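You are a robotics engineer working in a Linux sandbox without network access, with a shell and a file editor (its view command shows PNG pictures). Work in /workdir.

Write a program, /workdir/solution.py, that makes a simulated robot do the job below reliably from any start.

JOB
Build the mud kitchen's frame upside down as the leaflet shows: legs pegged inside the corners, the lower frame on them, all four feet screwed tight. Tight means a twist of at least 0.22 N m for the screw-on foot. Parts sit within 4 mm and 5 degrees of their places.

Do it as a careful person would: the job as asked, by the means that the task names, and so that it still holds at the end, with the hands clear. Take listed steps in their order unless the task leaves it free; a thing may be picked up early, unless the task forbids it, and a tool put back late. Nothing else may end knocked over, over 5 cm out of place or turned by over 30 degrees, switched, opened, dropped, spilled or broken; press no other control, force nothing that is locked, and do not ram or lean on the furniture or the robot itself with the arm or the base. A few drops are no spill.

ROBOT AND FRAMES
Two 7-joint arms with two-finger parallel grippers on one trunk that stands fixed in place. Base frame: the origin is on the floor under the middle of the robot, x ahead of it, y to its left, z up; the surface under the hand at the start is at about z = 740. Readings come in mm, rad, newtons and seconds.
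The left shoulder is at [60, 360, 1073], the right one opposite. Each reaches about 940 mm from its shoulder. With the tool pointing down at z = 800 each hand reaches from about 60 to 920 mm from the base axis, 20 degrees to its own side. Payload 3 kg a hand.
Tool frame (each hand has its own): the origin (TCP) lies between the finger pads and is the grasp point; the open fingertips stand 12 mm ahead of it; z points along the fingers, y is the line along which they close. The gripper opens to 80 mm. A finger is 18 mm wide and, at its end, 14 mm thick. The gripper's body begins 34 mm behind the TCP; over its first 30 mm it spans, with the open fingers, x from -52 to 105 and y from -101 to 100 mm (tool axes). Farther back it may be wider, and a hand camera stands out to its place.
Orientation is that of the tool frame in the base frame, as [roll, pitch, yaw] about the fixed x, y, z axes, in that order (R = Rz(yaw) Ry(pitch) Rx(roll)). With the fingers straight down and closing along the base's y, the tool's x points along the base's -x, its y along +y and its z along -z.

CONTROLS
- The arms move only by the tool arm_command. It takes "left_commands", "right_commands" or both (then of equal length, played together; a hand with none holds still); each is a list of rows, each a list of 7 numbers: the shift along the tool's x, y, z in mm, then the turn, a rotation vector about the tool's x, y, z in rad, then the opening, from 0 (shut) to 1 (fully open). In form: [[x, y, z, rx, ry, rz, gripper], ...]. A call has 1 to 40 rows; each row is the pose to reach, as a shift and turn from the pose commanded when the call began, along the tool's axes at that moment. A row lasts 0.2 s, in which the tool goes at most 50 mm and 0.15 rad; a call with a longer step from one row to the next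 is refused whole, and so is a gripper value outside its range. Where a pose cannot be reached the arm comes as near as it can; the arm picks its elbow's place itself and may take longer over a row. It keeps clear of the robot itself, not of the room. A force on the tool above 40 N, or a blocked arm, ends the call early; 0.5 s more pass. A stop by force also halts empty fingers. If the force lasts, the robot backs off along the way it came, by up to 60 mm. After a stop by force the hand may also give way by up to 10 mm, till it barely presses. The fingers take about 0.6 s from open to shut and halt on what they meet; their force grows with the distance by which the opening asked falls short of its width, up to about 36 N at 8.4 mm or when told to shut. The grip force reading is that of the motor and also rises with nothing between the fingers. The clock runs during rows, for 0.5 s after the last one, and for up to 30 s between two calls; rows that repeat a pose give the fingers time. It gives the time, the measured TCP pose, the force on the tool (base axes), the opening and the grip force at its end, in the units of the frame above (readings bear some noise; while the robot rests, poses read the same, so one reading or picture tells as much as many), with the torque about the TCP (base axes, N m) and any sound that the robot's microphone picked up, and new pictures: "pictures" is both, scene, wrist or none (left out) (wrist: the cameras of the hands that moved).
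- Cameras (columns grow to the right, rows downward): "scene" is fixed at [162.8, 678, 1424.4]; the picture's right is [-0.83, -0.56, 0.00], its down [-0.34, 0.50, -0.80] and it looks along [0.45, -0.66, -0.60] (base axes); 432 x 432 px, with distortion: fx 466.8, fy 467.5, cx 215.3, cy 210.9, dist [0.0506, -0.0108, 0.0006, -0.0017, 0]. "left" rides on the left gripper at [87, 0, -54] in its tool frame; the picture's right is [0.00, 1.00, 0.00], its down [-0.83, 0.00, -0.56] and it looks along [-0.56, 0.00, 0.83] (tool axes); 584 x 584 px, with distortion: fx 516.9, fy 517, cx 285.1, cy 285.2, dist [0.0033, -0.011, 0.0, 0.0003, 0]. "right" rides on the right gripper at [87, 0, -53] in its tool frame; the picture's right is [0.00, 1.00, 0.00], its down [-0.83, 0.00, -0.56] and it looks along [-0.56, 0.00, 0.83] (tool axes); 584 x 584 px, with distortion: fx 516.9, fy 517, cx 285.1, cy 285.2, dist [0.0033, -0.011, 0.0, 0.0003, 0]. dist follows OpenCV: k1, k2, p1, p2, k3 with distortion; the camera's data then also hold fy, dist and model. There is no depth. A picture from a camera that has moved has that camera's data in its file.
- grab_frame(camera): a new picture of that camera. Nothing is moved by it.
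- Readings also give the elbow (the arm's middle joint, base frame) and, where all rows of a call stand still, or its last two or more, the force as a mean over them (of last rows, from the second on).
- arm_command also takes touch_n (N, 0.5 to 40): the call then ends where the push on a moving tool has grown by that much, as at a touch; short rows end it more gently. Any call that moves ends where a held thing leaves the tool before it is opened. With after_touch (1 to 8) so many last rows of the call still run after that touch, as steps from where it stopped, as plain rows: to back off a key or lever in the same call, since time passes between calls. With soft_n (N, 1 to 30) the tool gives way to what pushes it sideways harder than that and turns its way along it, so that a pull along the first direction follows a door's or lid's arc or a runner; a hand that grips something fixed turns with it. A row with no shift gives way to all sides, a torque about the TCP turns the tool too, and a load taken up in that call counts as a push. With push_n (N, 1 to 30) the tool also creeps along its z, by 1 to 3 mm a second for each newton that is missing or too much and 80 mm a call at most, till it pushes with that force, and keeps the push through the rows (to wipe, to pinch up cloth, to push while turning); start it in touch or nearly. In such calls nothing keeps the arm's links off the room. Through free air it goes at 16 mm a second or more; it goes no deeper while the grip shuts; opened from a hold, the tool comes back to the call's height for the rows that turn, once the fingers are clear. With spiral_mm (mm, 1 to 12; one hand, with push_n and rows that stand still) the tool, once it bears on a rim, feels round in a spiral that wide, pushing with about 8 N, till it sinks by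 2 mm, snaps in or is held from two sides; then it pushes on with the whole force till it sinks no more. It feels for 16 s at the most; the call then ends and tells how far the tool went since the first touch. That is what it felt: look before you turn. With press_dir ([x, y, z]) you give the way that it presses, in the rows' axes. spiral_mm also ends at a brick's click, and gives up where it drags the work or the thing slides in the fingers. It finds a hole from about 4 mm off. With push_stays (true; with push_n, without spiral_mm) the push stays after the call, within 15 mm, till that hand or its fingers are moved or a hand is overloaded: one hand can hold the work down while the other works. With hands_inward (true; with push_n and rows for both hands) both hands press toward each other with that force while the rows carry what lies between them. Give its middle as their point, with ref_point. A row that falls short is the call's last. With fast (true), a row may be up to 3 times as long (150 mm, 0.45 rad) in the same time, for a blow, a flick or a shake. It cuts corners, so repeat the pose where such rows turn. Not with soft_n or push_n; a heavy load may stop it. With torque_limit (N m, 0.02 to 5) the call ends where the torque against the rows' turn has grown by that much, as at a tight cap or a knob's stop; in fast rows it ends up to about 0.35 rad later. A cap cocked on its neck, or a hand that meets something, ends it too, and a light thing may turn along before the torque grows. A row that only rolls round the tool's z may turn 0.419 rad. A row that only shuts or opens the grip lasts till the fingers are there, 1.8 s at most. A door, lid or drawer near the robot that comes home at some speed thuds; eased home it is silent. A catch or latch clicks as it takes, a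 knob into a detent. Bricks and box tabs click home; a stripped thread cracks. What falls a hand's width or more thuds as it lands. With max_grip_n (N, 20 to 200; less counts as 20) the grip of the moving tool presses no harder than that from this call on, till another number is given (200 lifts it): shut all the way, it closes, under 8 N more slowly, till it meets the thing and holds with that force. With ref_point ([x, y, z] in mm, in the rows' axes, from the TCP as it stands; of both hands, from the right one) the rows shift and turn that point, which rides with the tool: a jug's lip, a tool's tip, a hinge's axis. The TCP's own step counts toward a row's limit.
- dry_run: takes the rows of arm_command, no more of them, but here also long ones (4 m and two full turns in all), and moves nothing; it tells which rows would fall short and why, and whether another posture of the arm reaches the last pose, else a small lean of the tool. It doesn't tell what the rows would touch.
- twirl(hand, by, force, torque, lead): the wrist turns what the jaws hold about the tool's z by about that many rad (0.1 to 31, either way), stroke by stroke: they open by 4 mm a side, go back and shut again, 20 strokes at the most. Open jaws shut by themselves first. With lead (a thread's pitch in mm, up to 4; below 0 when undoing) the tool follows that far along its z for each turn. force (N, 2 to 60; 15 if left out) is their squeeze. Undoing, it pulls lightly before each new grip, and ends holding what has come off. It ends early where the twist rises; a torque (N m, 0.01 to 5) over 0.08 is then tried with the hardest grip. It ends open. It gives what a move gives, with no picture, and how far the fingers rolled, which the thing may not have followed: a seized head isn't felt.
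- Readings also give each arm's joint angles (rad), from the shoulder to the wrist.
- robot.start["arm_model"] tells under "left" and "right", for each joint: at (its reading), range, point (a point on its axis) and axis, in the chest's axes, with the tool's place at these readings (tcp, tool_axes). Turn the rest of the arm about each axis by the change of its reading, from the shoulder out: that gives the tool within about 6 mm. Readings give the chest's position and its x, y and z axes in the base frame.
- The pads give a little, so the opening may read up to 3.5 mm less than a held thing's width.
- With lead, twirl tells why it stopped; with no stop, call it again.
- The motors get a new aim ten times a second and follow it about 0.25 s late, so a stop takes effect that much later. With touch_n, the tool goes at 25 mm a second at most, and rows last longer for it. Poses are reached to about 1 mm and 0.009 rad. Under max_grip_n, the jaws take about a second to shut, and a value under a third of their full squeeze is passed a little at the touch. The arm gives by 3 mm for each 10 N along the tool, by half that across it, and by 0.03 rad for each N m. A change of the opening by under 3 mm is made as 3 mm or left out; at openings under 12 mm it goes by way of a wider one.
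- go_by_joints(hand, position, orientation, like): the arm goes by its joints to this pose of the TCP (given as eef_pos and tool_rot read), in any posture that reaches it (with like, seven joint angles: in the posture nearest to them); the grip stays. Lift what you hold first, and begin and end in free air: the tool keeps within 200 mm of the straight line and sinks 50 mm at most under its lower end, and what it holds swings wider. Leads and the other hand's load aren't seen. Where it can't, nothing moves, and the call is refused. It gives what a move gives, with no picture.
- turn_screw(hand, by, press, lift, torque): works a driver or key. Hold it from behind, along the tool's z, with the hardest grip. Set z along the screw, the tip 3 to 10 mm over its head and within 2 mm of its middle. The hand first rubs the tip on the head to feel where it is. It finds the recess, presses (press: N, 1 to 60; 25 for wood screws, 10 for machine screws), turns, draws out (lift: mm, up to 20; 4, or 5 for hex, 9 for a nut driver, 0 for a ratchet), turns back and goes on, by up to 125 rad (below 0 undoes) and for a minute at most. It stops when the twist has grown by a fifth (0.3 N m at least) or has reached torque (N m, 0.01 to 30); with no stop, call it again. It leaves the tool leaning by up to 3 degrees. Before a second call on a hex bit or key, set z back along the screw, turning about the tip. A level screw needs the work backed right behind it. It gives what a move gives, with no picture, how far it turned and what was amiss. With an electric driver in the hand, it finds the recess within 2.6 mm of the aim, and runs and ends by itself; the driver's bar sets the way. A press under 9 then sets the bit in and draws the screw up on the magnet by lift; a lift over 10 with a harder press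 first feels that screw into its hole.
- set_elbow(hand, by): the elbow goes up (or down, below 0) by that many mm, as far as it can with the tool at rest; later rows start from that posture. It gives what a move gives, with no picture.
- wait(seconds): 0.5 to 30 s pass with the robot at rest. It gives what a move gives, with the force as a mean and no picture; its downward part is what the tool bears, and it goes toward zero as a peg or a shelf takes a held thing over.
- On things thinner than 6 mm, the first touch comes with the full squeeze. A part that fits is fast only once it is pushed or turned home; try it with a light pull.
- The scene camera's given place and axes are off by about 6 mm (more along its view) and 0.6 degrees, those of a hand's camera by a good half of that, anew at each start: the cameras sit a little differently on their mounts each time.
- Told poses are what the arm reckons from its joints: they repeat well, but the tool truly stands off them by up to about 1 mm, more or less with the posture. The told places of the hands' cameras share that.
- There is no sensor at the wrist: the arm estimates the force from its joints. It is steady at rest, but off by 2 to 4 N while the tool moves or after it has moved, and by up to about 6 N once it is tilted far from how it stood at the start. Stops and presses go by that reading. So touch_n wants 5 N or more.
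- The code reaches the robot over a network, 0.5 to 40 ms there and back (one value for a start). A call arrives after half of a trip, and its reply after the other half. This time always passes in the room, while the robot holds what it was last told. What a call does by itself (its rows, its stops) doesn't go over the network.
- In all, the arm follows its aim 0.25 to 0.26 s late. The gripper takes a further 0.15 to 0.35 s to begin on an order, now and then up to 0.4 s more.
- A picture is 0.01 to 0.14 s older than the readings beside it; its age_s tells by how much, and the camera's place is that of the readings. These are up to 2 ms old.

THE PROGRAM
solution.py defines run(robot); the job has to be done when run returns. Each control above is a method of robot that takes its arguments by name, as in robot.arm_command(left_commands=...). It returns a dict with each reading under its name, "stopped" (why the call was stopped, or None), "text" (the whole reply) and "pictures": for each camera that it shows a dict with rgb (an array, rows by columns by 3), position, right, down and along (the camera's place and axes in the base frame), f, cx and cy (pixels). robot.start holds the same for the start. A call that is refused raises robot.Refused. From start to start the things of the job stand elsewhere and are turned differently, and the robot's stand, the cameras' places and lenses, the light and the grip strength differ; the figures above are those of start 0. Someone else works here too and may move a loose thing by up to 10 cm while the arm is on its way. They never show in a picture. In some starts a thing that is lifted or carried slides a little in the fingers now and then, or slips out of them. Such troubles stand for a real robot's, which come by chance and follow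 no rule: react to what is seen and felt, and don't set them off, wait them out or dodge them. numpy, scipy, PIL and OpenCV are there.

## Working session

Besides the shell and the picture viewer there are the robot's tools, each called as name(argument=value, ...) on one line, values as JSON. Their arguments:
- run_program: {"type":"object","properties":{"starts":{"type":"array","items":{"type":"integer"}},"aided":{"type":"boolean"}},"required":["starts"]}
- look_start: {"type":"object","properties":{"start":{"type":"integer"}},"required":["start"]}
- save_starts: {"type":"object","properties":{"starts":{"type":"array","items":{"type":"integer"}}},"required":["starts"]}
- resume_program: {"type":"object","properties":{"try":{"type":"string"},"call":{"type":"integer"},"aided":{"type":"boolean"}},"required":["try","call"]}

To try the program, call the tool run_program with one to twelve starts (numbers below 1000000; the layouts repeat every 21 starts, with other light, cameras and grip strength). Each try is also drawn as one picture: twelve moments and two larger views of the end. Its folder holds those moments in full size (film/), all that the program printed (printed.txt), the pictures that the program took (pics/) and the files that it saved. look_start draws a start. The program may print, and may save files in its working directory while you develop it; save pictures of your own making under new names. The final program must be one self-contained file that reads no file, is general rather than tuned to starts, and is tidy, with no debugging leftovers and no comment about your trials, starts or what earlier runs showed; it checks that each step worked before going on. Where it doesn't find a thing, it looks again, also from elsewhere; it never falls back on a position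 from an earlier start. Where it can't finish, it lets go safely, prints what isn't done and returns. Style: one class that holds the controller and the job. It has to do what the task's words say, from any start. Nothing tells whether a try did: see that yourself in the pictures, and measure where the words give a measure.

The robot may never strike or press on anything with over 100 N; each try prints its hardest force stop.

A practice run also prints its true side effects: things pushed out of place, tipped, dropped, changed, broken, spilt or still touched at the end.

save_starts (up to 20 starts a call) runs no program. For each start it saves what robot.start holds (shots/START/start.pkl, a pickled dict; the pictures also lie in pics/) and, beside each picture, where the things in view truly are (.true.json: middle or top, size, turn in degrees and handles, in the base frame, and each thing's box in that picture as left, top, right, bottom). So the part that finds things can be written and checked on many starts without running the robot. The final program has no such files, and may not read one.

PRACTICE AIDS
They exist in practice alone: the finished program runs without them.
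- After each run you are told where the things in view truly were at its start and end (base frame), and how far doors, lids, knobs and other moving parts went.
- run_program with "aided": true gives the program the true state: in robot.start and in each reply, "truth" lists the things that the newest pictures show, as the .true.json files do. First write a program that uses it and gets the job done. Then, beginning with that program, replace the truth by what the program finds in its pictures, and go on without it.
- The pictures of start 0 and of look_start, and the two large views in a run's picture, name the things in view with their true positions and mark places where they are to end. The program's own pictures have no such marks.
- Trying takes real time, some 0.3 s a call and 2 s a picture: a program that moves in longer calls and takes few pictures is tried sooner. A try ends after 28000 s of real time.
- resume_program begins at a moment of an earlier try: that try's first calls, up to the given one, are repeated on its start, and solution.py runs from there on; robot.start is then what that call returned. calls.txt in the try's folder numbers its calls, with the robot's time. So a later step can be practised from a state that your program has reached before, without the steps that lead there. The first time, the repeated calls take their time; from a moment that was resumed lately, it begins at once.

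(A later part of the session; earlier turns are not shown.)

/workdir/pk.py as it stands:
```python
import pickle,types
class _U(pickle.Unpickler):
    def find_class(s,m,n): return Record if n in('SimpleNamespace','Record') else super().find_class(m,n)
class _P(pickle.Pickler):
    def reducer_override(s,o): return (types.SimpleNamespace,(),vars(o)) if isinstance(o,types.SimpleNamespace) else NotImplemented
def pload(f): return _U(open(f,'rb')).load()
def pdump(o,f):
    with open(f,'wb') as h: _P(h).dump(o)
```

```bash
cd /workdir && cat dev.py devtail.py mkr.py | head -250
```

```text
import glob,pickle,json,numpy as np,cv2,sys,time
np.set_printoptions(precision=2,suppress=True,linewidth=160)
def draw(J,view,parts,scale=2,others=None,reach=2):
    im=cv2.resize(view.rgb[:,:,::-1],None,fx=scale,fy=scale,interpolation=cv2.INTER_CUBIC)
    for part in parts:
        m=J.match_edges(view,part,reach,others)
        if not len(m.points): continue
        w,e=J.edge_errors(m); px=J.project(view,w)[0]
        for q,ee,ww in zip(px,e,m.weight):
            c=(255,0,0) if ww<.1 else (0,255,0) if abs(ee)<.6 else (0,255,255) if abs(ee)<1.2 else (0,0,255)
            q=((q+.5)*scale-.5)*16
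            cv2.circle(im,(int(q[0]),int(q[1])),int(14*max(1,scale*.6)),c,-1,cv2.LINE_AA,4)
    return im
def grid(ims,out,cols=3):
    ims=list(ims)
    while len(ims)%cols: ims.append(np.zeros_like(ims[0]))
    cv2.imwrite(out,np.vstack([np.hstack(ims[i:i+cols]) for i in range(0,len(ims),cols)]))
def load_src(): 
    return ''.join(open(f).read() for f in sorted(glob.glob('/workdir/src/*.py')))
def offline(start=0):
    return Builder(Record(start=pickle.load(open(f'/workdir/shots/{start}/start.pkl','rb'))))
def load_view(j,path):
    rec,parts,mount=pload(path)
    v=Record(**rec); v.rgb=cv2.imdecode(v.rgb,1); v.image=cv2.GaussianBlur(v.rgb,(0,0),.6); v.labels=None
    j.parts=[Record(**p) for p in parts]; j.mount=mount
    return v

def survey_dir(s): return [d for d in sorted(glob.glob(f'/workdir/runs/0[12][019]_start{s}')) if int(d.split('/')[-1][:3]) in (19,20,21)][0]
def survey(s):
    j=offline(s); d=survey_dir(s)
    views=[load_view(j,f) for f in sorted(glob.glob(d+'/v*.pkl'))]
    j.parts=[]; j.mount={h:np.zeros(6) for h in HANDS}
    return j,views,pickle.load(open(d+'/truth.pkl','rb'))[0]
def found(s):
    j=offline(s); j.parts,j.mount,j.table_top,off,j.table_tint=pload(f'/workdir/tmp/found{s}.pkl'); j.unseen=NOTHING; return j
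def plan_map(j,extra=(),k=.28,title=''):
    im=np.full((int(900*k),int(1600*k),3),40,np.uint8)
    def poly(P,c,fill=True):
        q=cv2.convexHull(np.c_[(750-P[:,1])*k,(1230-P[:,0])*k].round().astype(np.int32))
        cv2.fillConvexPoly(im,q,c) if fill else cv2.polylines(im,[q],True,c,1)
    poly(j.table_top.corners,(70,110,70))
    col={'frame':(90,150,200),'leg':(0,255,255),'peg':(0,0,255),'foot':(0,0,0),'leaflet':(220,220,220)}
    for p in j.parts:
        for so in (SHAPES[p.kind].solids if p.kind=='peg' else [SHAPES[p.kind].bounds]): poly(so.corners@p.R.T+p.p,col.get(p.kind,(160,210,240)))
    for p in extra: poly(SHAPES[p.kind].bounds.corners@p.R.T+p.p,(255,0,255),False)
    cv2.putText(im,title,(3,18),0,.55,(255,255,255),1)
    return im
exec(open('/workdir/pk.py').read())

import pickle, time, copy, types, traceback, sys
np.set_printoptions(precision=2,suppress=True,linewidth=170)
exec(open('/workdir/pk.py').read())
LOG=open('log.txt','w',buffering=1)
def log(*a): print(*a,file=LOG)
class Spy:
    def __init__(s,robot):
        s.r=robot; s.start=robot.start; s.n=0; s.Refused=robot.Refused; s.truth={}; s.last=robot.start
    def __getattr__(s,name):
        f=getattr(s.r,name)
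        def call(**k):
            r=f(**k); s.n+=1; s.last=r
            for t in r.get('truth') or []: s.truth[t['name']]=t
            if name not in('grab_frame','dry_run'):
                h=k.get('hand') or ('left' if 'left_commands' in k else 'right')
                opts={a:b for a,b in k.items() if not a.endswith('commands') and a!='hand'}
                where='<'.join([x.name for x in traceback.extract_stack()[:-1] if x.name not in('follow','move','shift','travel','<module>')][::-1][:2])
                log(f" #{s.n} {r['clock']:.0f}s {where} {h[0]} n{len(k.get(h+'_commands',[]))} p{r[h+'_eef_pos']} F{r[h+'_contact_force']} w{r[h+'_grip_width']} q{np.round(r[h+'_joint angles'],1)}",opts or '',r.get('fingers rolled',''),('STOP '+r['stopped'].replace('the force on the tool','F').replace('stopped in ','')[:110]) if r['stopped'] else '', ('SOUND '+str([(a,b) for a,b in r.items() if 'sound' in a or 'hear' in a])) if any('sound' in a or 'hear' in a for a in r) else '')
            return r
        return call
class Dev(Builder):
    def __init__(s,robot,state=None):
        if state:
            vars(s).update(pload(state)); s.robot=Spy(robot); s.now=robot.start; s.robot.n=s.calls
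        else: super().__init__(Spy(robot))
    def look(s,hand):
        v=super().look(hand)
        rec=dict(vars(v)); rec['image']=None; rec['rgb']=cv2.imencode('.jpg',v.rgb,[cv2.IMWRITE_JPEG_QUALITY,97,cv2.IMWRITE_JPEG_SAMPLING_FACTOR,0x111111])[1]; rec['truth']=s.robot.last.get('truth')
        pdump((rec,[dict(vars(p)) for p in s.parts],s.mount),f'v{s.robot.n:04d}.pkl')
        log(f' #{s.robot.n} look {hand[0]}','<'.join([x.name for x in traceback.extract_stack()[:-1]][::-1][:3]))
        return v
    def fit(s,parts,views,*a,**k):
        before=[(p.p.copy(),p.R.copy()) for p in parts]
        super().fit(parts,views,*a,**k)
        if len(views)==1 and len(parts)==1:
            p=parts[0]; log(f'    fit {p.kind} {p.p} d{p.p-before[0][0]} r{turn_of(p.R@before[0][1].T)/DEG} q{p.quality:.2f} n{p.support}')
    def state(s):
        s.calls=s.robot.n; pdump({k:v for k,v in vars(s).items() if k not in('robot','now','budget')},f's{s.robot.n:04d}.pkl'); log('STATE',s.robot.n)
    def next_step(s):
        s.state(); s.budget-=1
        if s.budget<0: raise Enough
        try: return super().next_step()
        except Exception as e:
            log('SETBACK',s.robot.n,e,'>'.join(f.name for f in traceback.extract_tb(e.__traceback__)[2:])); s.state(); raise
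    def stud_tip(s,v,e):
        t=super().stud_tip(v,e); log('    stud',t,t-e); return t
    def rehearse(s,g):
        c=super().rehearse(g); log('REHEARSE',g.p,c); return c
    def pick(s,part,way):
        log('PICK',part.kind,way.hand,part.p,'tilt %.0f'%np.degrees(np.arccos(np.clip(-(part.R@way.R)[2,2],-1,1))),'ease %.0f'%way.ease); super().pick(part,way)
    def put_down(s,hand,spot):
        log('PUT',spot.p); super().put_down(hand,spot)
    def inspect(s,hand,seat):
        o=super().inspect(hand,seat); log('INSPECT',seat.kind,seat.p,o@s.frame.R@seat.R); return o
    def twist(s,hand):
        t=super().twist(hand); log('   T %.2f'%t); return t
    def snug(s,hand):
        t=super().snug(hand); log('TWIST %.2f'%t); return t
    def rub_down(s,hand,seat,height,reach):
        r=super().rub_down(hand,seat,height,reach); log('RUB %.1f %.1f'%(height,s.tool(hand)[0][2])); return r
    def survey(s):
        try: super().survey()
        except Exception as e:
            log('SETBACK',s.robot.n,e,'>'.join(f.name for f in traceback.extract_tb(e.__traceback__)[1:])); raise
        for p in s.loose(): log('   LOOSE',p.kind,p.p,'up',p.R[2],'q%.2f'%p.quality)
    def relocate(s,plan):
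        w=plan.way; log('PLAN',plan.part.kind,plan.part.p,'DRAG' if not w else 'PASS' if w.first else 'TIP' if plan.spot.R[2,2]<.99 else 'PARK',plan.spot.p); super().relocate(plan)
    def next_righting(s,kind):
        if s.budget>100 or not ALLKINDS: return super().next_righting(kind)
        plan=first_of(Builder.next_righting(s,k) for k in ORDER)
        if not plan: raise Enough
        return plan
ALLKINDS=False
class Enough(Exception): pass
def run(robot):
    c=robot.start['clock']; state=STATES[min(STATES,key=lambda k:abs(k[0]-c)/5+np.linalg.norm(np.subtract(k[2],robot.start[k[1]+'_eef_pos'])))] if c>5 else None
    j=Dev(robot,state); t0=time.time(); j.budget=STEPS if state else 999
    try: j.build()
    except Enough: pass
    except Exception as e:
        print('FAIL',repr(e)[:200],'call',j.robot.n,'>'.join(f.name for f in traceback.extract_tb(e.__traceback__)[1:])); log(traceback.format_exc())
    j.state()
    print('seated',sum(s.part is not None for s in j.seats),'clock %.0f real %.0f'%(j.now['clock'],time.time()-t0))
# mkr.py STEPS run:call ...   dev build that picks its state by the robot's clock
import sys,glob,re
src=''.join(open(f).read() for f in sorted(glob.glob('/workdir/src/*.py')))+open('/workdir/devtail.py').read()
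states={}
for a in sys.argv[2:]:
    r,n=a.split(':'); d=glob.glob(f'/workdir/runs/0{r}')[0]
    c=[(float(m[2]),{'l':'left','r':'right'}[m[3]],eval(m[4])) for l in open(d+'/log.txt') if (m:=re.match(r' #(\d+) (\d+)s \S+ (.) n\d+ p\[(.*?)\]',l)) and int(m[1])<=int(n)][-1]
    states[c]=f'{d}/s{int(n):04d}.pkl'; open(states[c]).close()
print(states)
open('/workdir/solution.py','w').write(src+f"STATES={states!r}; STEPS={sys.argv[1]}\n")
```

```bash
cd /workdir && sed -n 740,804p runs/044_start73/log.txt | cut -c1-210
```

```text
STATE 450
 #451 689s go_home<look_at l n18 p[398.0, 597.8, 1199.0] F[-1.5, 1.0, 2.0] w80.0 q[-0.2 -0.5 -0.4  2.2 -0.2  1.4 -1. ]    
 #452 691s look_at<fit_next r n8 p[564.6, -344.1, 1135.3] F[0.6, 0.0, 0.7] w80.0 q[ 0.3 -0.1 -0.2  2.  -0.2  1.3 -1.1]    
 #453 look r look_at<fit_next<next_step
    fit frame [ 574.94 -148.61  739.54] d[-0.8   0.68  0.03] r[ 0.01 -0.   -0.04] q0.94 n259
PICK short rail right [ 512.89 -518.21  748.68] tilt 0 ease 30
 #454 695s go<hover r n13 p[462.0, -510.6, 865.0] F[0.2, 0.7, 0.3] w42.0 q[ 0.   0.1 -0.4  2.6  0.1  0.4 -0.2]    
 #455 look r hover<pick<pick
    fit short rail [ 513.47 -518.15  748.66] d[ 0.59  0.06 -0.01] r[0.   0.02 0.01] q0.94 n151
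 #456 696s go<pick r n2 p[487.2, -514.7, 796.2] F[-0.4, 1.3, 2.3] w42.0 q[-0.   0.3 -0.3  2.5  0.3  0.3 -0.4]    
 #457 696s pick<pick r n2 p[487.0, -513.8, 774.7] F[0.1, 0.7, 0.1] w42.0 q[-0.   0.4 -0.2  2.5  0.4  0.3 -0.5]    
 #458 698s pick<pick r n2 p[487.4, -514.5, 755.1] F[0.2, 0.1, 0.5] w42.0 q[-0.1  0.5 -0.2  2.5  0.4  0.2 -0.5] {'touch_n': 12}   
 #459 699s set_jaws<pick r n1 p[487.3, -515.0, 755.1] F[0.8, 0.2, 1.4] w29.3 q[-0.1  0.5 -0.2  2.5  0.4  0.2 -0.5] {'max_grip_n': 200}   
 #460 700s pick<pick r n3 p[487.1, -514.4, 787.1] F[-0.3, 0.2, -0.5] w29.4 q[-0.   0.4 -0.3  2.5  0.3  0.3 -0.5]    
 #461 look r check_load<pick<pick
    fit short rail [ 513.75 -517.74  780.43] d[ 0.48 -0.22 -0.18] r[-0.14 -0.79 -0.54] q0.87 n59
    fit short rail [ 513.66 -517.54  777.72] d[ 0.39 -0.02 -2.89] r[ 0.03  1.05 -0.41] q0.77 n56
 #462 704s go<bring r n11 p[524.4, -327.8, 979.9] F[-0.5, -0.2, -0.4] w29.4 q[ 0.3 -0.1 -0.2  2.5 -0.   0.7  0.1]    
 #463 look r check_load<bring<fit_rail
    fit short rail [ 551.78 -326.5   974.37] d[ 0.23  0.43 -0.08] r[-0.01 -0.41  0.26] q0.77 n53
    fit short rail [ 551.71 -326.43  970.81] d[ 0.16  0.51 -3.64] r[0.29 2.29 0.3 ] q0.73 n54
    stud [ 485.76 -296.64  948.34] [-0.25  0.5   0.  ]
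 #464 705s carry<fit_rail r n2 p[547.0, -299.0, 971.7] F[0.1, -0.4, 0.5] w29.4 q[ 0.3 -0.1 -0.2  2.4 -0.   0.7  0.1]    
 #465 707s carry<engages r n1 p[546.3, -297.9, 963.2] F[1.2, 0.3, 0.1] w29.4 q[ 0.3 -0.  -0.2  2.4  0.   0.7  0.1]    
 #466 708s engages<fit_rail r n4 p[546.5, -297.5, 951.9] F[-0.2, 0.6, 1.1] w29.4 q[ 0.3 -0.  -0.2  2.4  0.   0.7  0.1] {'touch_n': 6}   
 #467 look r check_load<engages<fit_rail
    fit short rail [ 573.92 -296.03  946.12] d[ 0.08  0.16 -0.06] r[-0.    0.28  0.18] q0.94 n62
    fit short rail [ 573.83 -296.2   943.17] d[-0.01 -0.01 -3.02] r[-0.12  2.47  0.05] q0.80 n58
 #468 709s carry<engages r n1 p[547.4, -297.6, 953.3] F[0.2, 0.5, 0.6] w29.4 q[ 0.3 -0.  -0.2  2.4 -0.   0.7  0.1]    
 #469 709s engages<<genexpr> r n1 p[547.1, -298.9, 953.3] F[-0.1, 1.1, 0.5] w29.4 q[ 0.3 -0.  -0.2  2.4 -0.   0.7  0.1]    
 #470 711s engages<<genexpr> r n4 p[547.1, -298.9, 942.4] F[0.0, -1.0, 1.0] w29.4 q[ 0.3  0.  -0.2  2.4 -0.   0.6  0.1] {'touch_n': 6}   
 #471 look r check_load<engages<<genexpr>
    fit short rail [ 574.18 -297.58  936.6 ] d[-0.37 -0.12 -0.15] r[ 0.02  0.22 -0.15] q0.80 n55
    fit short rail [ 574.13 -297.64  933.55] d[-0.41 -0.18 -3.21] r[ 0.18  2.26 -0.2 ] q0.83 n58
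 #472 712s carry<fit_rail r n1 p[547.6, -298.8, 940.4] F[1.2, 0.5, 2.8] w29.4 q[ 0.3  0.  -0.2  2.4  0.   0.7  0.1] {'touch_n': 7}   
 #473 712s rub_down<rub_down r n2 p[547.8, -298.8, 939.0] F[0.7, 1.4, 3.8] w29.4 q[ 0.3  0.  -0.2  2.4  0.   0.7  0.1]    
 #474 714s rub_down<rub_down r n2 p[547.2, -298.6, 937.5] F[0.6, -0.8, 1.8] w29.4 q[ 0.3  0.  -0.2  2.4  0.   0.7  0.1] {'touch_n': 7}  STOP row 2 (right hand): F changed by as much as was asked; the commanded 
 #475 714s rub_down<rub_down r n2 p[546.5, -299.8, 937.2] F[2.1, 2.5, 4.9] w29.4 q[ 0.3  0.  -0.2  2.4  0.   0.7  0.1]    
 #476 716s rub_down<rub_down r n1 p[546.8, -299.6, 937.3] F[-0.2, 0.5, 2.1] w29.4 q[ 0.3  0.  -0.2  2.4  0.   0.7  0.1] {'touch_n': 7}  STOP row 1 (right hand): F changed by as much as was asked; the commanded 
 #477 716s rub_down<rub_down r n2 p[548.5, -299.4, 937.2] F[-2.2, 1.6, 6.8] w29.4 q[ 0.3  0.  -0.2  2.4  0.   0.7  0.1]    
 #478 717s rub_down<rub_down r n2 p[549.9, -300.0, 937.3] F[-2.9, 2.8, 11.9] w29.4 q[ 0.3  0.  -0.2  2.4  0.   0.7  0.1] {'touch_n': 7}   
 #479 718s rub_down<rub_down r n2 p[548.8, -299.1, 937.5] F[-1.7, -0.2, 16.2] w29.3 q[ 0.3  0.  -0.2  2.4  0.   0.7  0.1]    
 #480 720s rub_down<rub_down r n2 p[549.1, -300.0, 937.4] F[-1.5, 1.6, 3.3] w29.4 q[ 0.3  0.  -0.2  2.4  0.   0.7  0.1] {'touch_n': 7}  STOP row 2 (right hand): F changed by as much as was asked; the commanded 
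RUB 933.6 936.7
 #481 720s rub_down<rub_down r n2 p[550.1, -299.8, 937.4] F[-1.5, 2.9, 7.5] w29.4 q[ 0.3  0.  -0.2  2.4  0.   0.7  0.1]    
 #482 722s rub_down<rub_down r n2 p[550.4, -299.8, 937.5] F[-1.6, 1.8, 2.4] w29.4 q[ 0.3  0.  -0.2  2.4  0.   0.7  0.1] {'touch_n': 7}  STOP row 2 (right hand): F changed by as much as was asked; the commanded 
 #483 723s rub_down<rub_down r n3 p[547.0, -300.8, 937.6] F[1.6, 2.9, 5.1] w29.4 q[ 0.3  0.  -0.2  2.4  0.   0.7  0.1]    
 #484 724s rub_down<rub_down r n2 p[546.6, -300.8, 937.6] F[0.9, 1.8, 0.1] w29.4 q[ 0.3  0.  -0.2  2.4  0.   0.7  0.1] {'touch_n': 7}  STOP row 2 (right hand): F changed by as much as was asked; the commanded p
 #485 725s rub_down<rub_down r n4 p[552.1, -300.9, 938.0] F[-3.3, 2.5, 5.2] w29.4 q[ 0.3  0.  -0.2  2.4  0.   0.7  0.1]    
 #486 726s rub_down<rub_down r n2 p[552.3, -300.7, 938.1] F[-0.8, 0.5, 1.3] w29.4 q[ 0.3  0.  -0.2  2.4  0.   0.7  0.1] {'touch_n': 7}  STOP row 2 (right hand): F changed by as much as was asked; the commanded 
 #487 727s rub_down<rub_down r n2 p[549.1, -300.5, 937.6] F[-0.4, 1.7, 5.6] w29.4 q[ 0.3  0.  -0.2  2.4  0.   0.7  0.1]    
 #488 729s rub_down<rub_down r n2 p[549.5, -300.6, 937.6] F[0.6, 1.1, 0.4] w29.4 q[ 0.3  0.  -0.2  2.4  0.   0.7  0.1] {'touch_n': 7}  STOP row 2 (right hand): F changed by as much as was asked; the commanded p
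RUB 933.6 936.9
 #489 730s rub_down<rub_down r n2 p[549.3, -300.9, 937.6] F[0.2, 2.6, 4.5] w29.4 q[ 0.3  0.  -0.2  2.4  0.   0.7  0.1]    
 #490 731s rub_down<rub_down r n2 p[549.1, -300.9, 937.6] F[-0.4, 2.0, 1.9] w29.4 q[ 0.3  0.  -0.2  2.4  0.   0.7  0.1] {'touch_n': 7}  STOP row 2 (right hand): F changed by as much as was asked; the commanded 
 #491 732s rub_down<rub_down r n3 p[545.2, -301.8, 937.9] F[1.7, 2.5, 5.2] w29.4 q[ 0.3  0.  -0.2  2.4  0.   0.7  0.1]    
 #492 733s rub_down<rub_down r n2 p[545.1, -302.0, 938.0] F[2.5, 2.2, 2.5] w29.4 q[ 0.3  0.  -0.2  2.4  0.   0.7  0.1] {'touch_n': 7}  STOP row 2 (right hand): F changed by as much as was asked; the commanded p
 #493 735s rub_down<rub_down r n6 p[552.6, -301.5, 938.2] F[-7.6, 2.1, 6.6] w29.4 q[ 0.3  0.  -0.1  2.4  0.   0.7  0.1]    
 #494 736s rub_down<rub_down r n2 p[554.0, -301.8, 938.2] F[-0.3, 2.1, 3.6] w29.4 q[ 0.3  0.1 -0.1  2.4  0.   0.7  0.1] {'touch_n': 7}  STOP row 2 (right hand): F changed by as much as was asked; the commanded 
 #495 737s rub_down<rub_down r n3 p[549.7, -301.2, 937.4] F[1.1, 1.5, 5.3] w29.4 q[ 0.3  0.  -0.1  2.4  0.   0.7  0.1]    
 #496 738s rub_down<rub_down r n2 p[549.6, -300.1, 937.5] F[1.2, 1.1, 11.7] w29.4 q[ 0.3  0.  -0.1  2.4  0.   0.7  0.1] {'touch_n': 7}   
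RUB 933.6 936.8
SETBACK 496 the short rail doesn't go all the way down fit_next>fit_rail
STATE 496
 #497 740s free_hands<build r n5 p[549.0, -300.6, 967.5] F[-0.7, 0.6, -0.2] w29.4 q[ 0.3 -0.  -0.1  2.4  0.   0.8  0.1]    
```

```bash
cd /workdir && sed -n 957,968p runs/044_start80/log.txt | cut -c1-260; sed -n 1000,1015p runs/044_start80/log.txt | cut -c1-260; grep -n -A8 "PICK foot" runs/044_start80/log.txt | tail -22 | cut -c1-260
```

```text
STATE 617
PICK foot left [634.88 233.47 740.22] tilt 0 ease 7
 #618 983s go_home<go r n22 p[398.7, -601.5, 1198.8] F[2.9, -0.8, 0.1] w80.0 q[-0.7 -0.5  0.   2.2  0.   1.4 -1.2]    
 #619 985s go_home<go r n0 p[399.1, -601.5, 1198.6] F[1.6, -2.0, 0.6] w80.0 q[-0.  -0.5 -0.5  2.2 -0.2  1.4 -0.9] {'position': [398.7, -601.5, 1198.8], 'orientation': [3.14, 0.005, -2.618], 'like': [0.0, -0.5, -0.5, 2.2, -0.25, 1.4, -0.9]}   
 #620 988s go<hover l n13 p[618.0, 254.5, 864.9] F[0.1, 2.9, 0.6] w49.4 q[ 0.8  0.5 -0.6  2.1  0.4  0.7 -1. ]    
 #621 look l hover<pick<pick
    fit foot [636.4  232.81 740.23] d[ 1.52 -0.67  0.01] r[ 0.  0. -0.] q0.94 n73
 #622 989s go<pick l n2 p[638.0, 232.5, 796.0] F[-0.9, 1.9, -0.8] w49.4 q[ 0.8  0.7 -0.5  2.   0.6  0.6 -1. ]    
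 #623 990s pick<pick l n2 p[635.4, 233.6, 775.6] F[0.0, 2.7, 0.1] w49.4 q[ 0.7  0.7 -0.5  2.   0.6  0.6 -1.1]    
 #624 992s pick<pick l n3 p[640.2, 231.7, 770.8] F[-0.9, 1.8, -0.7] w49.4 q[ 0.7  0.7 -0.5  2.   0.6  0.6 -1.1] {'touch_n': 12}  STOP row 3 (left hand): the arm was blocked (forearm on something outside); the commanded pose is now the measured  
SETBACK 624 the fingers met something on the way to the foot fit_next>pick>pick
STATE 624
 #656 look r survey<survey<build
 #657 1039s survey<survey r n5 p[650.2, -650.8, 1201.6] F[1.8, 1.3, 1.6] w80.0 q[-0.2  0.4 -0.3  1.3  0.1  1.5 -1.1]    
 #658 look r survey<survey<build
 #659 1041s survey<survey r n7 p[401.4, -601.0, 1199.2] F[1.4, -1.3, 2.2] w80.0 q[-0.2 -0.5 -0.3  2.2 -0.2  1.4 -1. ]    
 #660 look r survey<survey<build
   LOOSE foot [634.97 233.36 740.22] up [-0. -0.  1.] q0.88
STATE 660
PICK foot left [634.97 233.36 740.22] tilt 0 ease 9
 #661 1046s go<hover l n13 p[623.8, 256.6, 865.9] F[0.7, 3.8, -1.1] w49.4 q[ 0.8  0.5 -0.6  2.1  0.4  0.7 -1.3]    
 #662 look l hover<pick<pick
    fit foot [636.1  232.93 740.22] d[ 1.13 -0.43  0.  ] r[ 0.  0. -0.] q0.94 n73
 #663 1047s go<pick l n2 p[636.0, 233.7, 795.0] F[0.7, 4.0, 0.2] w49.4 q[ 0.7  0.6 -0.5  2.   0.5  0.6 -1.3]    
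 #664 1048s pick<pick l n1 p[635.4, 233.9, 776.0] F[-0.1, 2.0, -0.5] w49.4 q[ 0.7  0.7 -0.5  2.   0.6  0.6 -1.3]    
 #665 1049s pick<pick l n3 p[640.9, 231.7, 767.7] F[-0.9, 2.6, -0.8] w49.4 q[ 0.7  0.7 -0.4  2.   0.6  0.5 -1.3] {'touch_n': 12}  STOP row 3 (left hand): the arm was blocked (forearm on something outside); the commanded pose is now the measured  
SETBACK 665 the fingers met something on the way to the foot fit_next>pick>pick
STATE 665
1014-SETBACK 665 the fingers met something on the way to the foot fit_next>pick>pick
1015-STATE 665
--
1054:PICK foot left [634.97 233.58 740.2 ] tilt 0 ease 13
1055- #702 1106s go<hover l n13 p[643.3, 257.5, 865.8] F[-0.7, 2.3, -1.3] w49.4 q[ 0.8  0.5 -0.6  2.   0.4  0.7 -2. ]    
1056- #703 look l hover<pick<pick
1057-    fit foot [635.73 232.1  740.21] d[ 0.76 -1.48  0.01] r[ 0. -0. -0.] q0.90 n70
1058- #704 1107s go<pick l n2 p[635.5, 232.6, 796.0] F[-0.4, 3.0, 0.7] w49.4 q[ 0.7  0.6 -0.5  2.   0.5  0.6 -2.1]    
1059- #705 1108s pick<pick l n2 p[636.0, 232.4, 774.6] F[-1.1, 2.9, 0.3] w49.4 q[ 0.7  0.7 -0.5  2.   0.6  0.6 -2.1]    
1060- #706 1110s pick<pick l n2 p[639.8, 231.5, 765.8] F[-0.6, 1.8, -1.2] w49.4 q[ 0.7  0.7 -0.4  2.   0.6  0.5 -2.1] {'touch_n': 12}  STOP row 2 (left hand): the arm was blocked (forearm on something outside); the commanded pose is now the measured  
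1061-SETBACK 706 the fingers met something on the way to the foot fit_next>pick>pick
1062-STATE 706
--
1101:PICK foot left [634.99 233.52 740.2 ] tilt 0 ease 9
1102- #743 1167s go<hover l n13 p[613.6, 250.2, 865.7] F[0.8, 2.0, -1.0] w49.4 q[ 0.6  0.4 -0.4  2.2  0.2  0.6 -0.6]    
1103- #744 look l hover<pick<pick
1104-    fit foot [635.97 233.23 740.2 ] d[ 0.98 -0.28  0.  ] r[ 0.  0. -0.] q0.92 n72
1105- #745 1168s go<pick l n2 p[635.8, 234.2, 795.4] F[0.2, 1.6, -0.8] w49.4 q[ 0.5  0.6 -0.3  2.   0.3  0.5 -0.6]    
1106- #746 1170s pick<pick l n1 p[635.1, 233.3, 774.9] F[0.0, 2.6, -0.4] w49.4 q[ 0.5  0.6 -0.3  2.   0.3  0.5 -0.6]    
1107- #747 1171s pick<pick l n2 p[636.6, 234.3, 755.0] F[-0.5, 2.8, -1.0] w49.4 q[ 0.5  0.7 -0.2  2.   0.3  0.5 -0.6] {'touch_n': 12}   
1108- #748 1173s set_jaws<pick l n1 p[636.9, 234.4, 755.3] F[-0.9, 2.6, -1.7] w32.5 q[ 0.5  0.7 -0.2  2.   0.3  0.5 -0.6] {'max_grip_n': 200}   
1109- #749 1174s pick<pick l n3 p[636.9, 234.0, 787.0] F[-0.3, 2.8, -1.2] w32.5 q[ 0.5  0.6 -0.3  2.   0.3  0.5 -0.6]    
```

```bash
cd /workdir && sed -n 803,870p runs/044_start73/log.txt | grep -v "survey" | cut -c1-250; cat mont2.py; ls runs/044_start73/pics | head -5;  ls runs/044_start73/pics | wc -l
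```

```text
STATE 496
 #497 740s free_hands<build r n5 p[549.0, -300.6, 967.5] F[-0.7, 0.6, -0.2] w29.4 q[ 0.3 -0.  -0.1  2.4  0.   0.8  0.1]    
 #498 743s free_hands<build r n13 p[485.8, -514.4, 784.5] F[-0.6, 1.1, 0.6] w29.4 q[-0.   0.4 -0.2  2.5  0.3  0.3 -0.4]    
PUT [ 513.47 -518.15  748.66]
 #499 745s put_down<put_down r n8 p[487.7, -515.7, 757.3] F[0.8, 1.1, 3.0] w29.4 q[-0.1  0.5 -0.2  2.5  0.4  0.2 -0.5] {'touch_n': 10}   
 #500 746s set_jaws<draw_off r n1 p[486.8, -515.7, 755.4] F[0.4, 1.0, 2.0] w42.4 q[-0.1  0.5 -0.2  2.5  0.4  0.2 -0.5]    
 #501 747s draw_off<let_go r n3 p[487.6, -515.9, 809.7] F[-0.2, 0.8, -0.3] w42.4 q[-0.   0.3 -0.3  2.5  0.3  0.4 -0.4]    
 #502 748s go<hover r n2 p[463.8, -513.2, 867.7] F[1.4, 0.6, -0.1] w42.4 q[ 0.   0.1 -0.4  2.6  0.1  0.5 -0.3]    
 #503 look r hover<put_down<put_down
    fit short rail [ 513.68 -519.11  748.64] d[ 0.2  -0.97 -0.02] r[ 0.    0.02 -0.36] q0.96 n153
 #504 749s set_jaws<free_hands r n1 p[464.2, -513.4, 867.8] F[-0.3, 0.3, 0.9] w54.4 q[ 0.   0.1 -0.4  2.6  0.1  0.5 -0.3]    
 #505 750s free_hands<build r n2 p[464.2, -514.2, 907.8] F[-0.1, 1.5, 0.8] w54.4 q[ 0.  -0.1 -0.4  2.6 -0.   0.6 -0.2]    
 #506 751s free_hands<build r n4 p[463.6, -512.4, 1041.6] F[0.6, 1.3, 1.0] w54.4 q[ 0.  -0.3 -0.4  2.5 -0.1  1.  -0.1]    
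   LOOSE short rail [ 513.16 -518.77  748.61] up [0. 0. 1.] q0.93
   LOOSE short rail [517.63 278.27 749.16] up [0. 0. 1.] q0.87
   LOOSE foot [ 690.2  -601.4   740.01] up [0. 0. 1.] q0.94
   LOOSE foot [599.54 151.23 740.04] up [-0.  0.  1.] q0.86
   LOOSE foot [449.92 356.94 740.07] up [-0. -0.  1.] q0.83
   LOOSE foot [ 809.6  -512.1   740.03] up [-0.  0.  1.] q0.92
STATE 539
 #540 802s look_at<fit_next r n8 p[564.4, -344.9, 1135.5] F[0.3, 0.5, 1.7] w80.0 q[ 0.2 -0.1 -0.1  2.  -0.2  1.3 -1.2]    
 #541 look r look_at<fit_next<next_step
    fit frame [ 575.74 -148.99  739.61] d[ 0.28  0.01 -0.01] r[-0.   -0.   -0.03] q0.95 n264
PICK short rail right [ 513.16 -518.77  748.61] tilt 0 ease 30
 #542 806s go<hover r n14 p[565.8, -528.7, 866.2] F[0.1, 0.6, 0.3] w42.0 q[-0.   0.3 -0.3  2.3  0.1  0.6 -3.4]    
 #543 look r hover<pick<pick
    fit short rail [ 513.62 -519.87  748.59] d[ 0.46 -1.1  -0.02] r[-0.   -0.02  0.02] q0.94 n152
 #544 807s go<pick r n2 p[541.8, -524.4, 795.0] F[-0.2, 1.4, 1.7] w42.0 q[-0.1  0.4 -0.2  2.3  0.2  0.4 -3.5]    
 #545 808s pick<pick r n1 p[542.6, -523.5, 776.2] F[-0.7, -0.7, 0.5] w42.0 q[-0.2  0.5 -0.1  2.3  0.2  0.3 -3.5]    
 #546 809s pick<pick r n3 p[541.4, -524.4, 754.8] F[0.4, 0.4, 0.9] w42.0 q[-0.2  0.5 -0.1  2.3  0.1  0.3 -3.4] {'touch_n': 12}   
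 #547 811s set_jaws<pick r n1 p[541.4, -524.3, 754.9] F[1.0, 0.7, 1.6] w29.4 q[-0.2  0.5 -0.1  2.3  0.1  0.3 -3.4] {'max_grip_n': 200}   
 #548 812s pick<pick r n3 p[540.6, -524.7, 786.9] F[0.4, 0.1, 0.5] w29.4 q[-0.2  0.4 -0.1  2.3  0.1  0.4 -3.4]    
 #549 look r check_load<pick<pick
    fit short rail [ 512.21 -519.91  780.52] d[-0.61  0.36 -0.07] r[ 0.03  0.17 -0.22] q0.87 n59
    fit short rail [ 512.22 -519.93  780.38] d[-0.6   0.33 -0.22] r[-0.07  0.1  -0.21] q0.87 n59
# mont2.py run n0 n1 : montage of the program's own pictures
import sys,glob,cv2,numpy as np
d=glob.glob(f'/workdir/runs/0{sys.argv[1]}')[0]
fs=[f for f in sorted(glob.glob(d+'/pics/*.png')) if int(sys.argv[2])<=int(f.split('/')[-1].split('_')[0])<=int(sys.argv[3])]
k=int(sys.argv[4]) if len(sys.argv)>4 else 300
ims=[]
for f in fs:
    im=cv2.resize(cv2.imread(f),(k,k),interpolation=cv2.INTER_AREA); cv2.putText(im,f.split('/')[-1][:-4],(3,15),0,.5,(0,255,255),1); ims.append(im)
c=1500//k
while len(ims)%c: ims.append(np.zeros_like(ims[0]))
cv2.imwrite('/workdir/tmp/a.png',np.vstack([np.hstack(ims[i:i+c]) for i in range(0,len(ims),c)]))
000_left.json
000_left.png
000_right.json
000_right.png
000_scene.json
400
```

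```bash
cd /workdir && sed -n 676,793p runs/044_start85/log.txt | grep -v "survey" | cut -c1-200
```

```text
 #406 632s go_home<look_at r n14 p[399.5, -600.3, 1200.1] F[0.7, 0.3, 0.7] w79.7 q[ 0.5 -0.7 -0.8  2.2 -0.5  1.5 -0.7]    
 #407 635s look_at<fit_next l n15 p[723.9, 92.7, 1133.9] F[0.0, -2.0, -2.8] w79.7 q[ 0.5  0.6 -0.1  1.  -0.1  1.6 -1.2]    
 #408 look l look_at<fit_next<next_step
    fit frame [640.42  18.39 739.87] d[-1.    1.39 -0.03] r[-0.   -0.    0.01] q0.95 n284
PICK long rail left [839.81 449.09 748.93] tilt 0 ease 9
 #409 641s go<hover l n22 p[800.1, 344.3, 865.7] F[1.0, -1.9, 1.1] w41.6 q[ 0.4  0.9 -0.5  1.3  0.5  1.   1. ]    
 #410 look l hover<pick<pick
    fit long rail [840.12 448.82 748.91] d[ 0.32 -0.28 -0.01] r[ 0.01 -0.   -0.1 ] q0.95 n182
 #411 642s go<pick l n2 p[811.0, 366.4, 794.5] F[1.5, -1.5, -0.7] w41.6 q[ 0.3  1.1 -0.5  1.2  0.5  1.   1. ]    
 #412 643s pick<pick l n1 p[809.2, 367.3, 774.9] F[0.1, -2.8, 1.4] w41.6 q[ 0.3  1.1 -0.5  1.2  0.5  0.9  1. ]    
 #413 645s pick<pick l n3 p[809.8, 366.2, 755.4] F[1.7, -2.2, 1.3] w41.6 q[ 0.3  1.1 -0.4  1.2  0.5  0.9  1. ] {'touch_n': 12}   
 #414 646s set_jaws<pick l n1 p[809.8, 366.2, 755.3] F[1.6, -2.1, 1.3] w29.7 q[ 0.3  1.1 -0.4  1.2  0.5  0.9  1. ] {'max_grip_n': 200}   
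 #415 647s pick<pick l n3 p[810.1, 366.9, 787.0] F[-1.2, -0.3, -0.1] w29.7 q[ 0.3  1.1 -0.5  1.2  0.5  0.9  1. ]    
 #416 look l check_load<pick<pick
    fit long rail [840.32 449.13 780.43] d[-0.09 -0.38 -0.  ] r[ 0.19 -0.07 -0.  ] q0.88 n71
    fit long rail [840.3  449.13 780.34] d[-0.1  -0.38 -0.09] r[ 0.17 -0.01  0.01] q0.88 n71
 #417 653s go<bring l n25 p[716.5, 161.2, 988.1] F[0.9, -2.3, -0.8] w29.7 q[ 0.4  0.5 -0.1  1.6  0.1  1.  -1. ]    
 #418 look l check_load<bring<fit_rail
    fit long rail [743.26  78.54 984.14] d[-1.81  0.42 -0.03] r[ 1.13  0.39 -0.71] q0.36 n42
    fit long rail [745.11  79.15 977.7 ] d[ 0.04  1.03 -6.47] r[3.82 1.49 0.16] q0.33 n48
    stud [674.71 186.83 948.91] [ 0.25 -1.    0.  ]
 #419 654s carry<fit_rail l n2 p[696.3, 129.3, 977.5] F[1.1, -0.2, -0.8] w29.7 q[ 0.4  0.5 -0.1  1.7  0.1  1.  -0.9]    
 #420 655s carry<engages l n1 p[695.7, 130.2, 968.5] F[-0.7, -1.2, 1.5] w29.7 q[ 0.4  0.5 -0.1  1.7  0.1  1.  -0.9]    
 #421 655s engages<fit_rail l n1 p[696.8, 129.1, 968.7] F[0.3, -1.9, 1.2] w29.7 q[ 0.4  0.5 -0.1  1.7  0.1  1.  -0.9]    
 #422 657s engages<fit_rail l n4 p[696.6, 129.1, 957.3] F[-1.8, -2.2, -0.1] w29.7 q[ 0.5  0.5 -0.1  1.7  0.1  0.9 -1. ] {'touch_n': 6}   
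 #423 look l check_load<engages<fit_rail
    fit long rail [726.57  46.72 954.53] d[ 2.34  0.04 -0.02] r[0.03 0.08 0.97] q0.82 n67
    fit long rail [726.32  46.41 948.44] d[ 2.09 -0.27 -6.11] r[2.48 1.12 0.82] q0.79 n67
 #424 658s carry<engages l n1 p[695.5, 130.2, 959.4] F[2.7, -1.6, -1.7] w29.7 q[ 0.5  0.5 -0.1  1.7  0.1  0.9 -1. ]    
 #425 658s engages<<genexpr> l n1 p[693.1, 129.3, 958.4] F[2.9, -0.6, -1.5] w29.7 q[ 0.5  0.5 -0.1  1.7  0.1  0.9 -1. ]    
 #426 660s engages<<genexpr> l n4 p[693.4, 129.3, 947.9] F[-0.2, -1.5, -0.9] w29.7 q[ 0.5  0.5 -0.1  1.7  0.1  0.9 -1. ] {'touch_n': 6}   
 #427 look l check_load<engages<<genexpr>
    fit long rail [723.46  46.68 946.39] d[ 0.91  0.1  -0.06] r[-0.01  0.04  0.36] q0.76 n60
    fit long rail [722.59  46.01 940.09] d[ 0.04 -0.58 -6.36] r[ 2.42  1.01 -0.08] q0.74 n64
 #428 660s carry<fit_rail l n1 p[694.7, 129.8, 946.8] F[1.2, -0.7, 0.4] w29.7 q[ 0.5  0.5 -0.1  1.7  0.1  0.9 -1. ] {'touch_n': 7}   
 #429 662s rub_down<rub_down l n2 p[695.0, 129.7, 945.2] F[0.4, -0.9, 1.6] w29.7 q[ 0.5  0.5 -0.1  1.7  0.1  0.9 -1. ]    
 #430 663s rub_down<rub_down l n5 p[694.9, 129.6, 935.8] F[1.2, -1.1, 1.7] w29.7 q[ 0.5  0.5 -0.1  1.7  0.1  0.9 -1. ] {'touch_n': 7}  STOP row 5 (left hand): F changed by as much as was asked; the co
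 #431 664s rub_down<rub_down l n2 p[694.1, 130.1, 936.0] F[1.9, 0.7, 3.7] w29.7 q[ 0.5  0.5 -0.1  1.7  0.1  0.9 -1. ]    
 #432 666s rub_down<rub_down l n2 p[694.4, 130.4, 936.1] F[0.7, -1.1, -0.2] w29.7 q[ 0.5  0.5 -0.1  1.7  0.1  0.9 -1. ] {'touch_n': 7}  STOP row 2 (left hand): F changed by as much as was asked; the c
RUB 932.3 936.2
 #433 667s rub_down<rub_down l n2 p[693.8, 130.3, 936.0] F[1.9, -1.4, 5.0] w29.7 q[ 0.5  0.5 -0.1  1.7  0.1  0.9 -1. ]    
 #434 668s rub_down<rub_down l n2 p[694.5, 130.2, 936.0] F[-0.5, -1.4, 0.7] w29.7 q[ 0.5  0.5 -0.1  1.7  0.1  0.9 -1. ] {'touch_n': 7}  STOP row 2 (left hand): F changed by as much as was asked; the c
 #435 669s rub_down<rub_down l n2 p[693.7, 130.1, 936.0] F[1.8, 0.0, 4.0] w29.7 q[ 0.5  0.5 -0.1  1.7  0.1  0.9 -1. ]    
 #436 670s rub_down<rub_down l n2 p[694.2, 130.2, 936.0] F[0.2, -1.3, 0.6] w29.7 q[ 0.5  0.5 -0.1  1.7  0.1  0.9 -1. ] {'touch_n': 7}  STOP row 2 (left hand): F changed by as much as was asked; the co
RUB 932.3 936.1
 #437 671s rub_down<rub_down l n2 p[693.9, 130.1, 936.0] F[1.1, 0.3, 5.3] w29.7 q[ 0.5  0.5 -0.1  1.7  0.1  0.9 -1. ]    
 #438 672s rub_down<rub_down l n2 p[694.2, 130.1, 935.9] F[0.7, -1.7, 11.4] w29.7 q[ 0.5  0.5 -0.1  1.7  0.1  0.9 -1. ] {'touch_n': 7}   
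 #439 673s rub_down<rub_down l n2 p[694.2, 130.2, 935.9] F[0.0, -0.9, 14.2] w29.7 q[ 0.5  0.5 -0.1  1.7  0.1  0.9 -1. ]    
 #440 674s rub_down<rub_down l n2 p[694.0, 130.4, 936.0] F[1.8, -2.7, 1.2] w29.7 q[ 0.5  0.5 -0.1  1.7  0.1  0.9 -1. ] {'touch_n': 7}  STOP row 2 (left hand): F changed by as much as was asked; the co
RUB 932.3 936.1
SETBACK 440 the long rail doesn't go all the way down fit_next>fit_rail
STATE 440
 #441 676s free_hands<build l n5 p[693.3, 130.6, 970.0] F[1.6, 0.2, -0.8] w29.7 q[ 0.5  0.5 -0.1  1.7  0.1  1.  -1. ]    
 #442 682s free_hands<build l n26 p[810.5, 366.1, 785.2] F[1.0, -1.4, -1.7] w29.7 q[ 0.3  1.1 -0.5  1.2  0.5  0.9  1. ]    
PUT [840.12 448.82 748.91]
 #443 684s put_down<put_down l n9 p[810.4, 366.2, 755.8] F[2.1, 0.3, 0.7] w29.7 q[ 0.3  1.1 -0.5  1.2  0.5  0.9  1. ] {'touch_n': 10}  STOP row 9 (left hand): F changed by as much as was asked; the co
 #444 685s set_jaws<draw_off l n1 p[810.5, 366.2, 755.7] F[2.0, -1.0, 0.1] w41.6 q[ 0.3  1.1 -0.4  1.2  0.5  0.9  1. ]    
 #445 686s draw_off<let_go l n3 p[808.7, 364.8, 810.6] F[1.4, -1.5, -1.1] w41.6 q[ 0.3  1.  -0.5  1.3  0.5  1.   1. ]    
 #446 688s go<hover l n2 p[800.9, 340.7, 864.8] F[0.6, -1.2, -0.1] w41.6 q[ 0.4  0.9 -0.5  1.3  0.4  1.   1. ]    
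 #447 look l hover<put_down<put_down
    fit long rail [841.15 448.7  748.91] d[ 1.03 -0.11 -0.  ] r[ 0.01 -0.    0.09] q1.00 n188
 #448 690s set_jaws<free_hands l n1 p[800.9, 340.7, 864.8] F[0.6, -1.2, -0.1] w53.7 q[ 0.4  0.9 -0.5  1.3  0.4  1.   1. ]    
 #449 691s free_hands<build l n2 p[799.7, 340.5, 904.2] F[-0.5, -1.1, -0.6] w53.7 q[ 0.4  0.8 -0.5  1.3  0.4  1.1  1. ]    
 #450 692s free_hands<build l n4 p[800.9, 340.6, 1040.0] F[0.4, -1.7, 0.0] w53.7 q[ 0.4  0.7 -0.5  1.2  0.4  1.3  1.1]    
   LOOSE long rail [841.4  449.52 748.97] up [ 0. -0.  1.] q0.79
   LOOSE short rail [ 665.43 -322.77  749.14] up [-0.  0.  1.] q0.76
   LOOSE short rail [751.   449.74 749.01] up [ 0. -0.  1.] q0.87
   LOOSE foot [ 570.43 -420.89  740.04] up [-0.  0.  1.] q0.72
   LOOSE foot [ 721.38 -542.22  740.03] up [-0.  0.  1.] q0.74
   LOOSE foot [688.21 346.11 740.2 ] up [-0. -0.  1.] q0.91
   LOOSE foot [631.3  333.97 740.02] up [-0. -0.  1.] q0.90
STATE 483
 #484 744s look_at<fit_next l n15 p[724.9, 92.4, 1133.3] F[2.2, -1.5, -0.7] w79.7 q[ 0.6  0.7 -0.3  1.   0.   1.6 -1.2]    
 #485 look l look_at<fit_next<next_step
    fit frame [640.82  17.22 739.88] d[-0.61  0.16  0.  ] r[-0.01 -0.    0.06] q0.90 n270
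PICK long rail left [841.4  449.52 748.97] tilt 0 ease 9
 #486 749s go<hover l n23 p[800.2, 345.7, 865.4] F[1.4, -0.9, 1.0] w41.6 q[ 0.5  1.  -0.6  1.3  0.6  1.1  1. ]    
 #487 look l hover<pick<pick
    fit long rail [841.29 448.44 748.97] d[-0.11 -1.08  0.  ] r[ 0.   -0.   -0.05] q0.98 n183
 #488 750s go<pick l n2 p[812.0, 366.4, 794.2] F[1.9, -2.1, 1.0] w41.6 q[ 0.4  1.1 -0.6  1.2  0.6  1.   0.9]    
 #489 751s pick<pick l n1 p[810.7, 366.1, 774.5] F[0.8, -0.9, 1.3] w41.6 q[ 0.4  1.1 -0.6  1.2  0.6  1.   0.9]    
 #490 752s pick<pick l n2 p[814.5, 365.4, 769.9] F[0.0, -1.3, -0.4] w41.6 q[ 0.4  1.2 -0.6  1.2  0.6  1.   0.9] {'touch_n': 12}  STOP row 2 (left hand): F changed by as much as was asked; the commande
SETBACK 490 the fingers met something on the way to the long rail fit_next>pick>pick
STATE 490
 #491 754s set_jaws<free_hands l n1 p[814.5, 365.3, 769.8] F[-0.3, -1.3, -0.3] w53.7 q[ 0.4  1.2 -0.6  1.2  0.6  1.   0.9]    
```

```bash
cd /workdir && cp -r src bak/src_044 && cat sub.py && grep -n "set_elbow" *.py | head; python3 - <<'E'
from sub import sub
E
grep -n "elbow" src/*.py
```

```text
def sub(f,a,b,n=1):
    f='/workdir/'+(f if '/' in f or f.startswith(('dev','kin','sab')) else 'src/'+f)
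    s=open(f).read(); assert s.count(a)>=1,(f,a); open(f,'w').write(s.replace(a,b,n))
def cut(f,a,b,new):
    f='/workdir/'+(f if '/' in f or f.startswith(('dev','kin','sab')) else 'src/'+f)
    s=open(f).read(); i=s.index(a); j=s.index(b,i) if b else len(s); open(f,'w').write(s[:i]+new+s[j:])
src/10_motion.py:95:        """The elbow-up posture at one pose or many. Its slack, in mm, is below zero where the arm can't do it."""
src/10_motion.py:108:            elbow = shoulder + UPPER_ARM * (ahead * np.cos(lift) + above * np.sin(lift))
```

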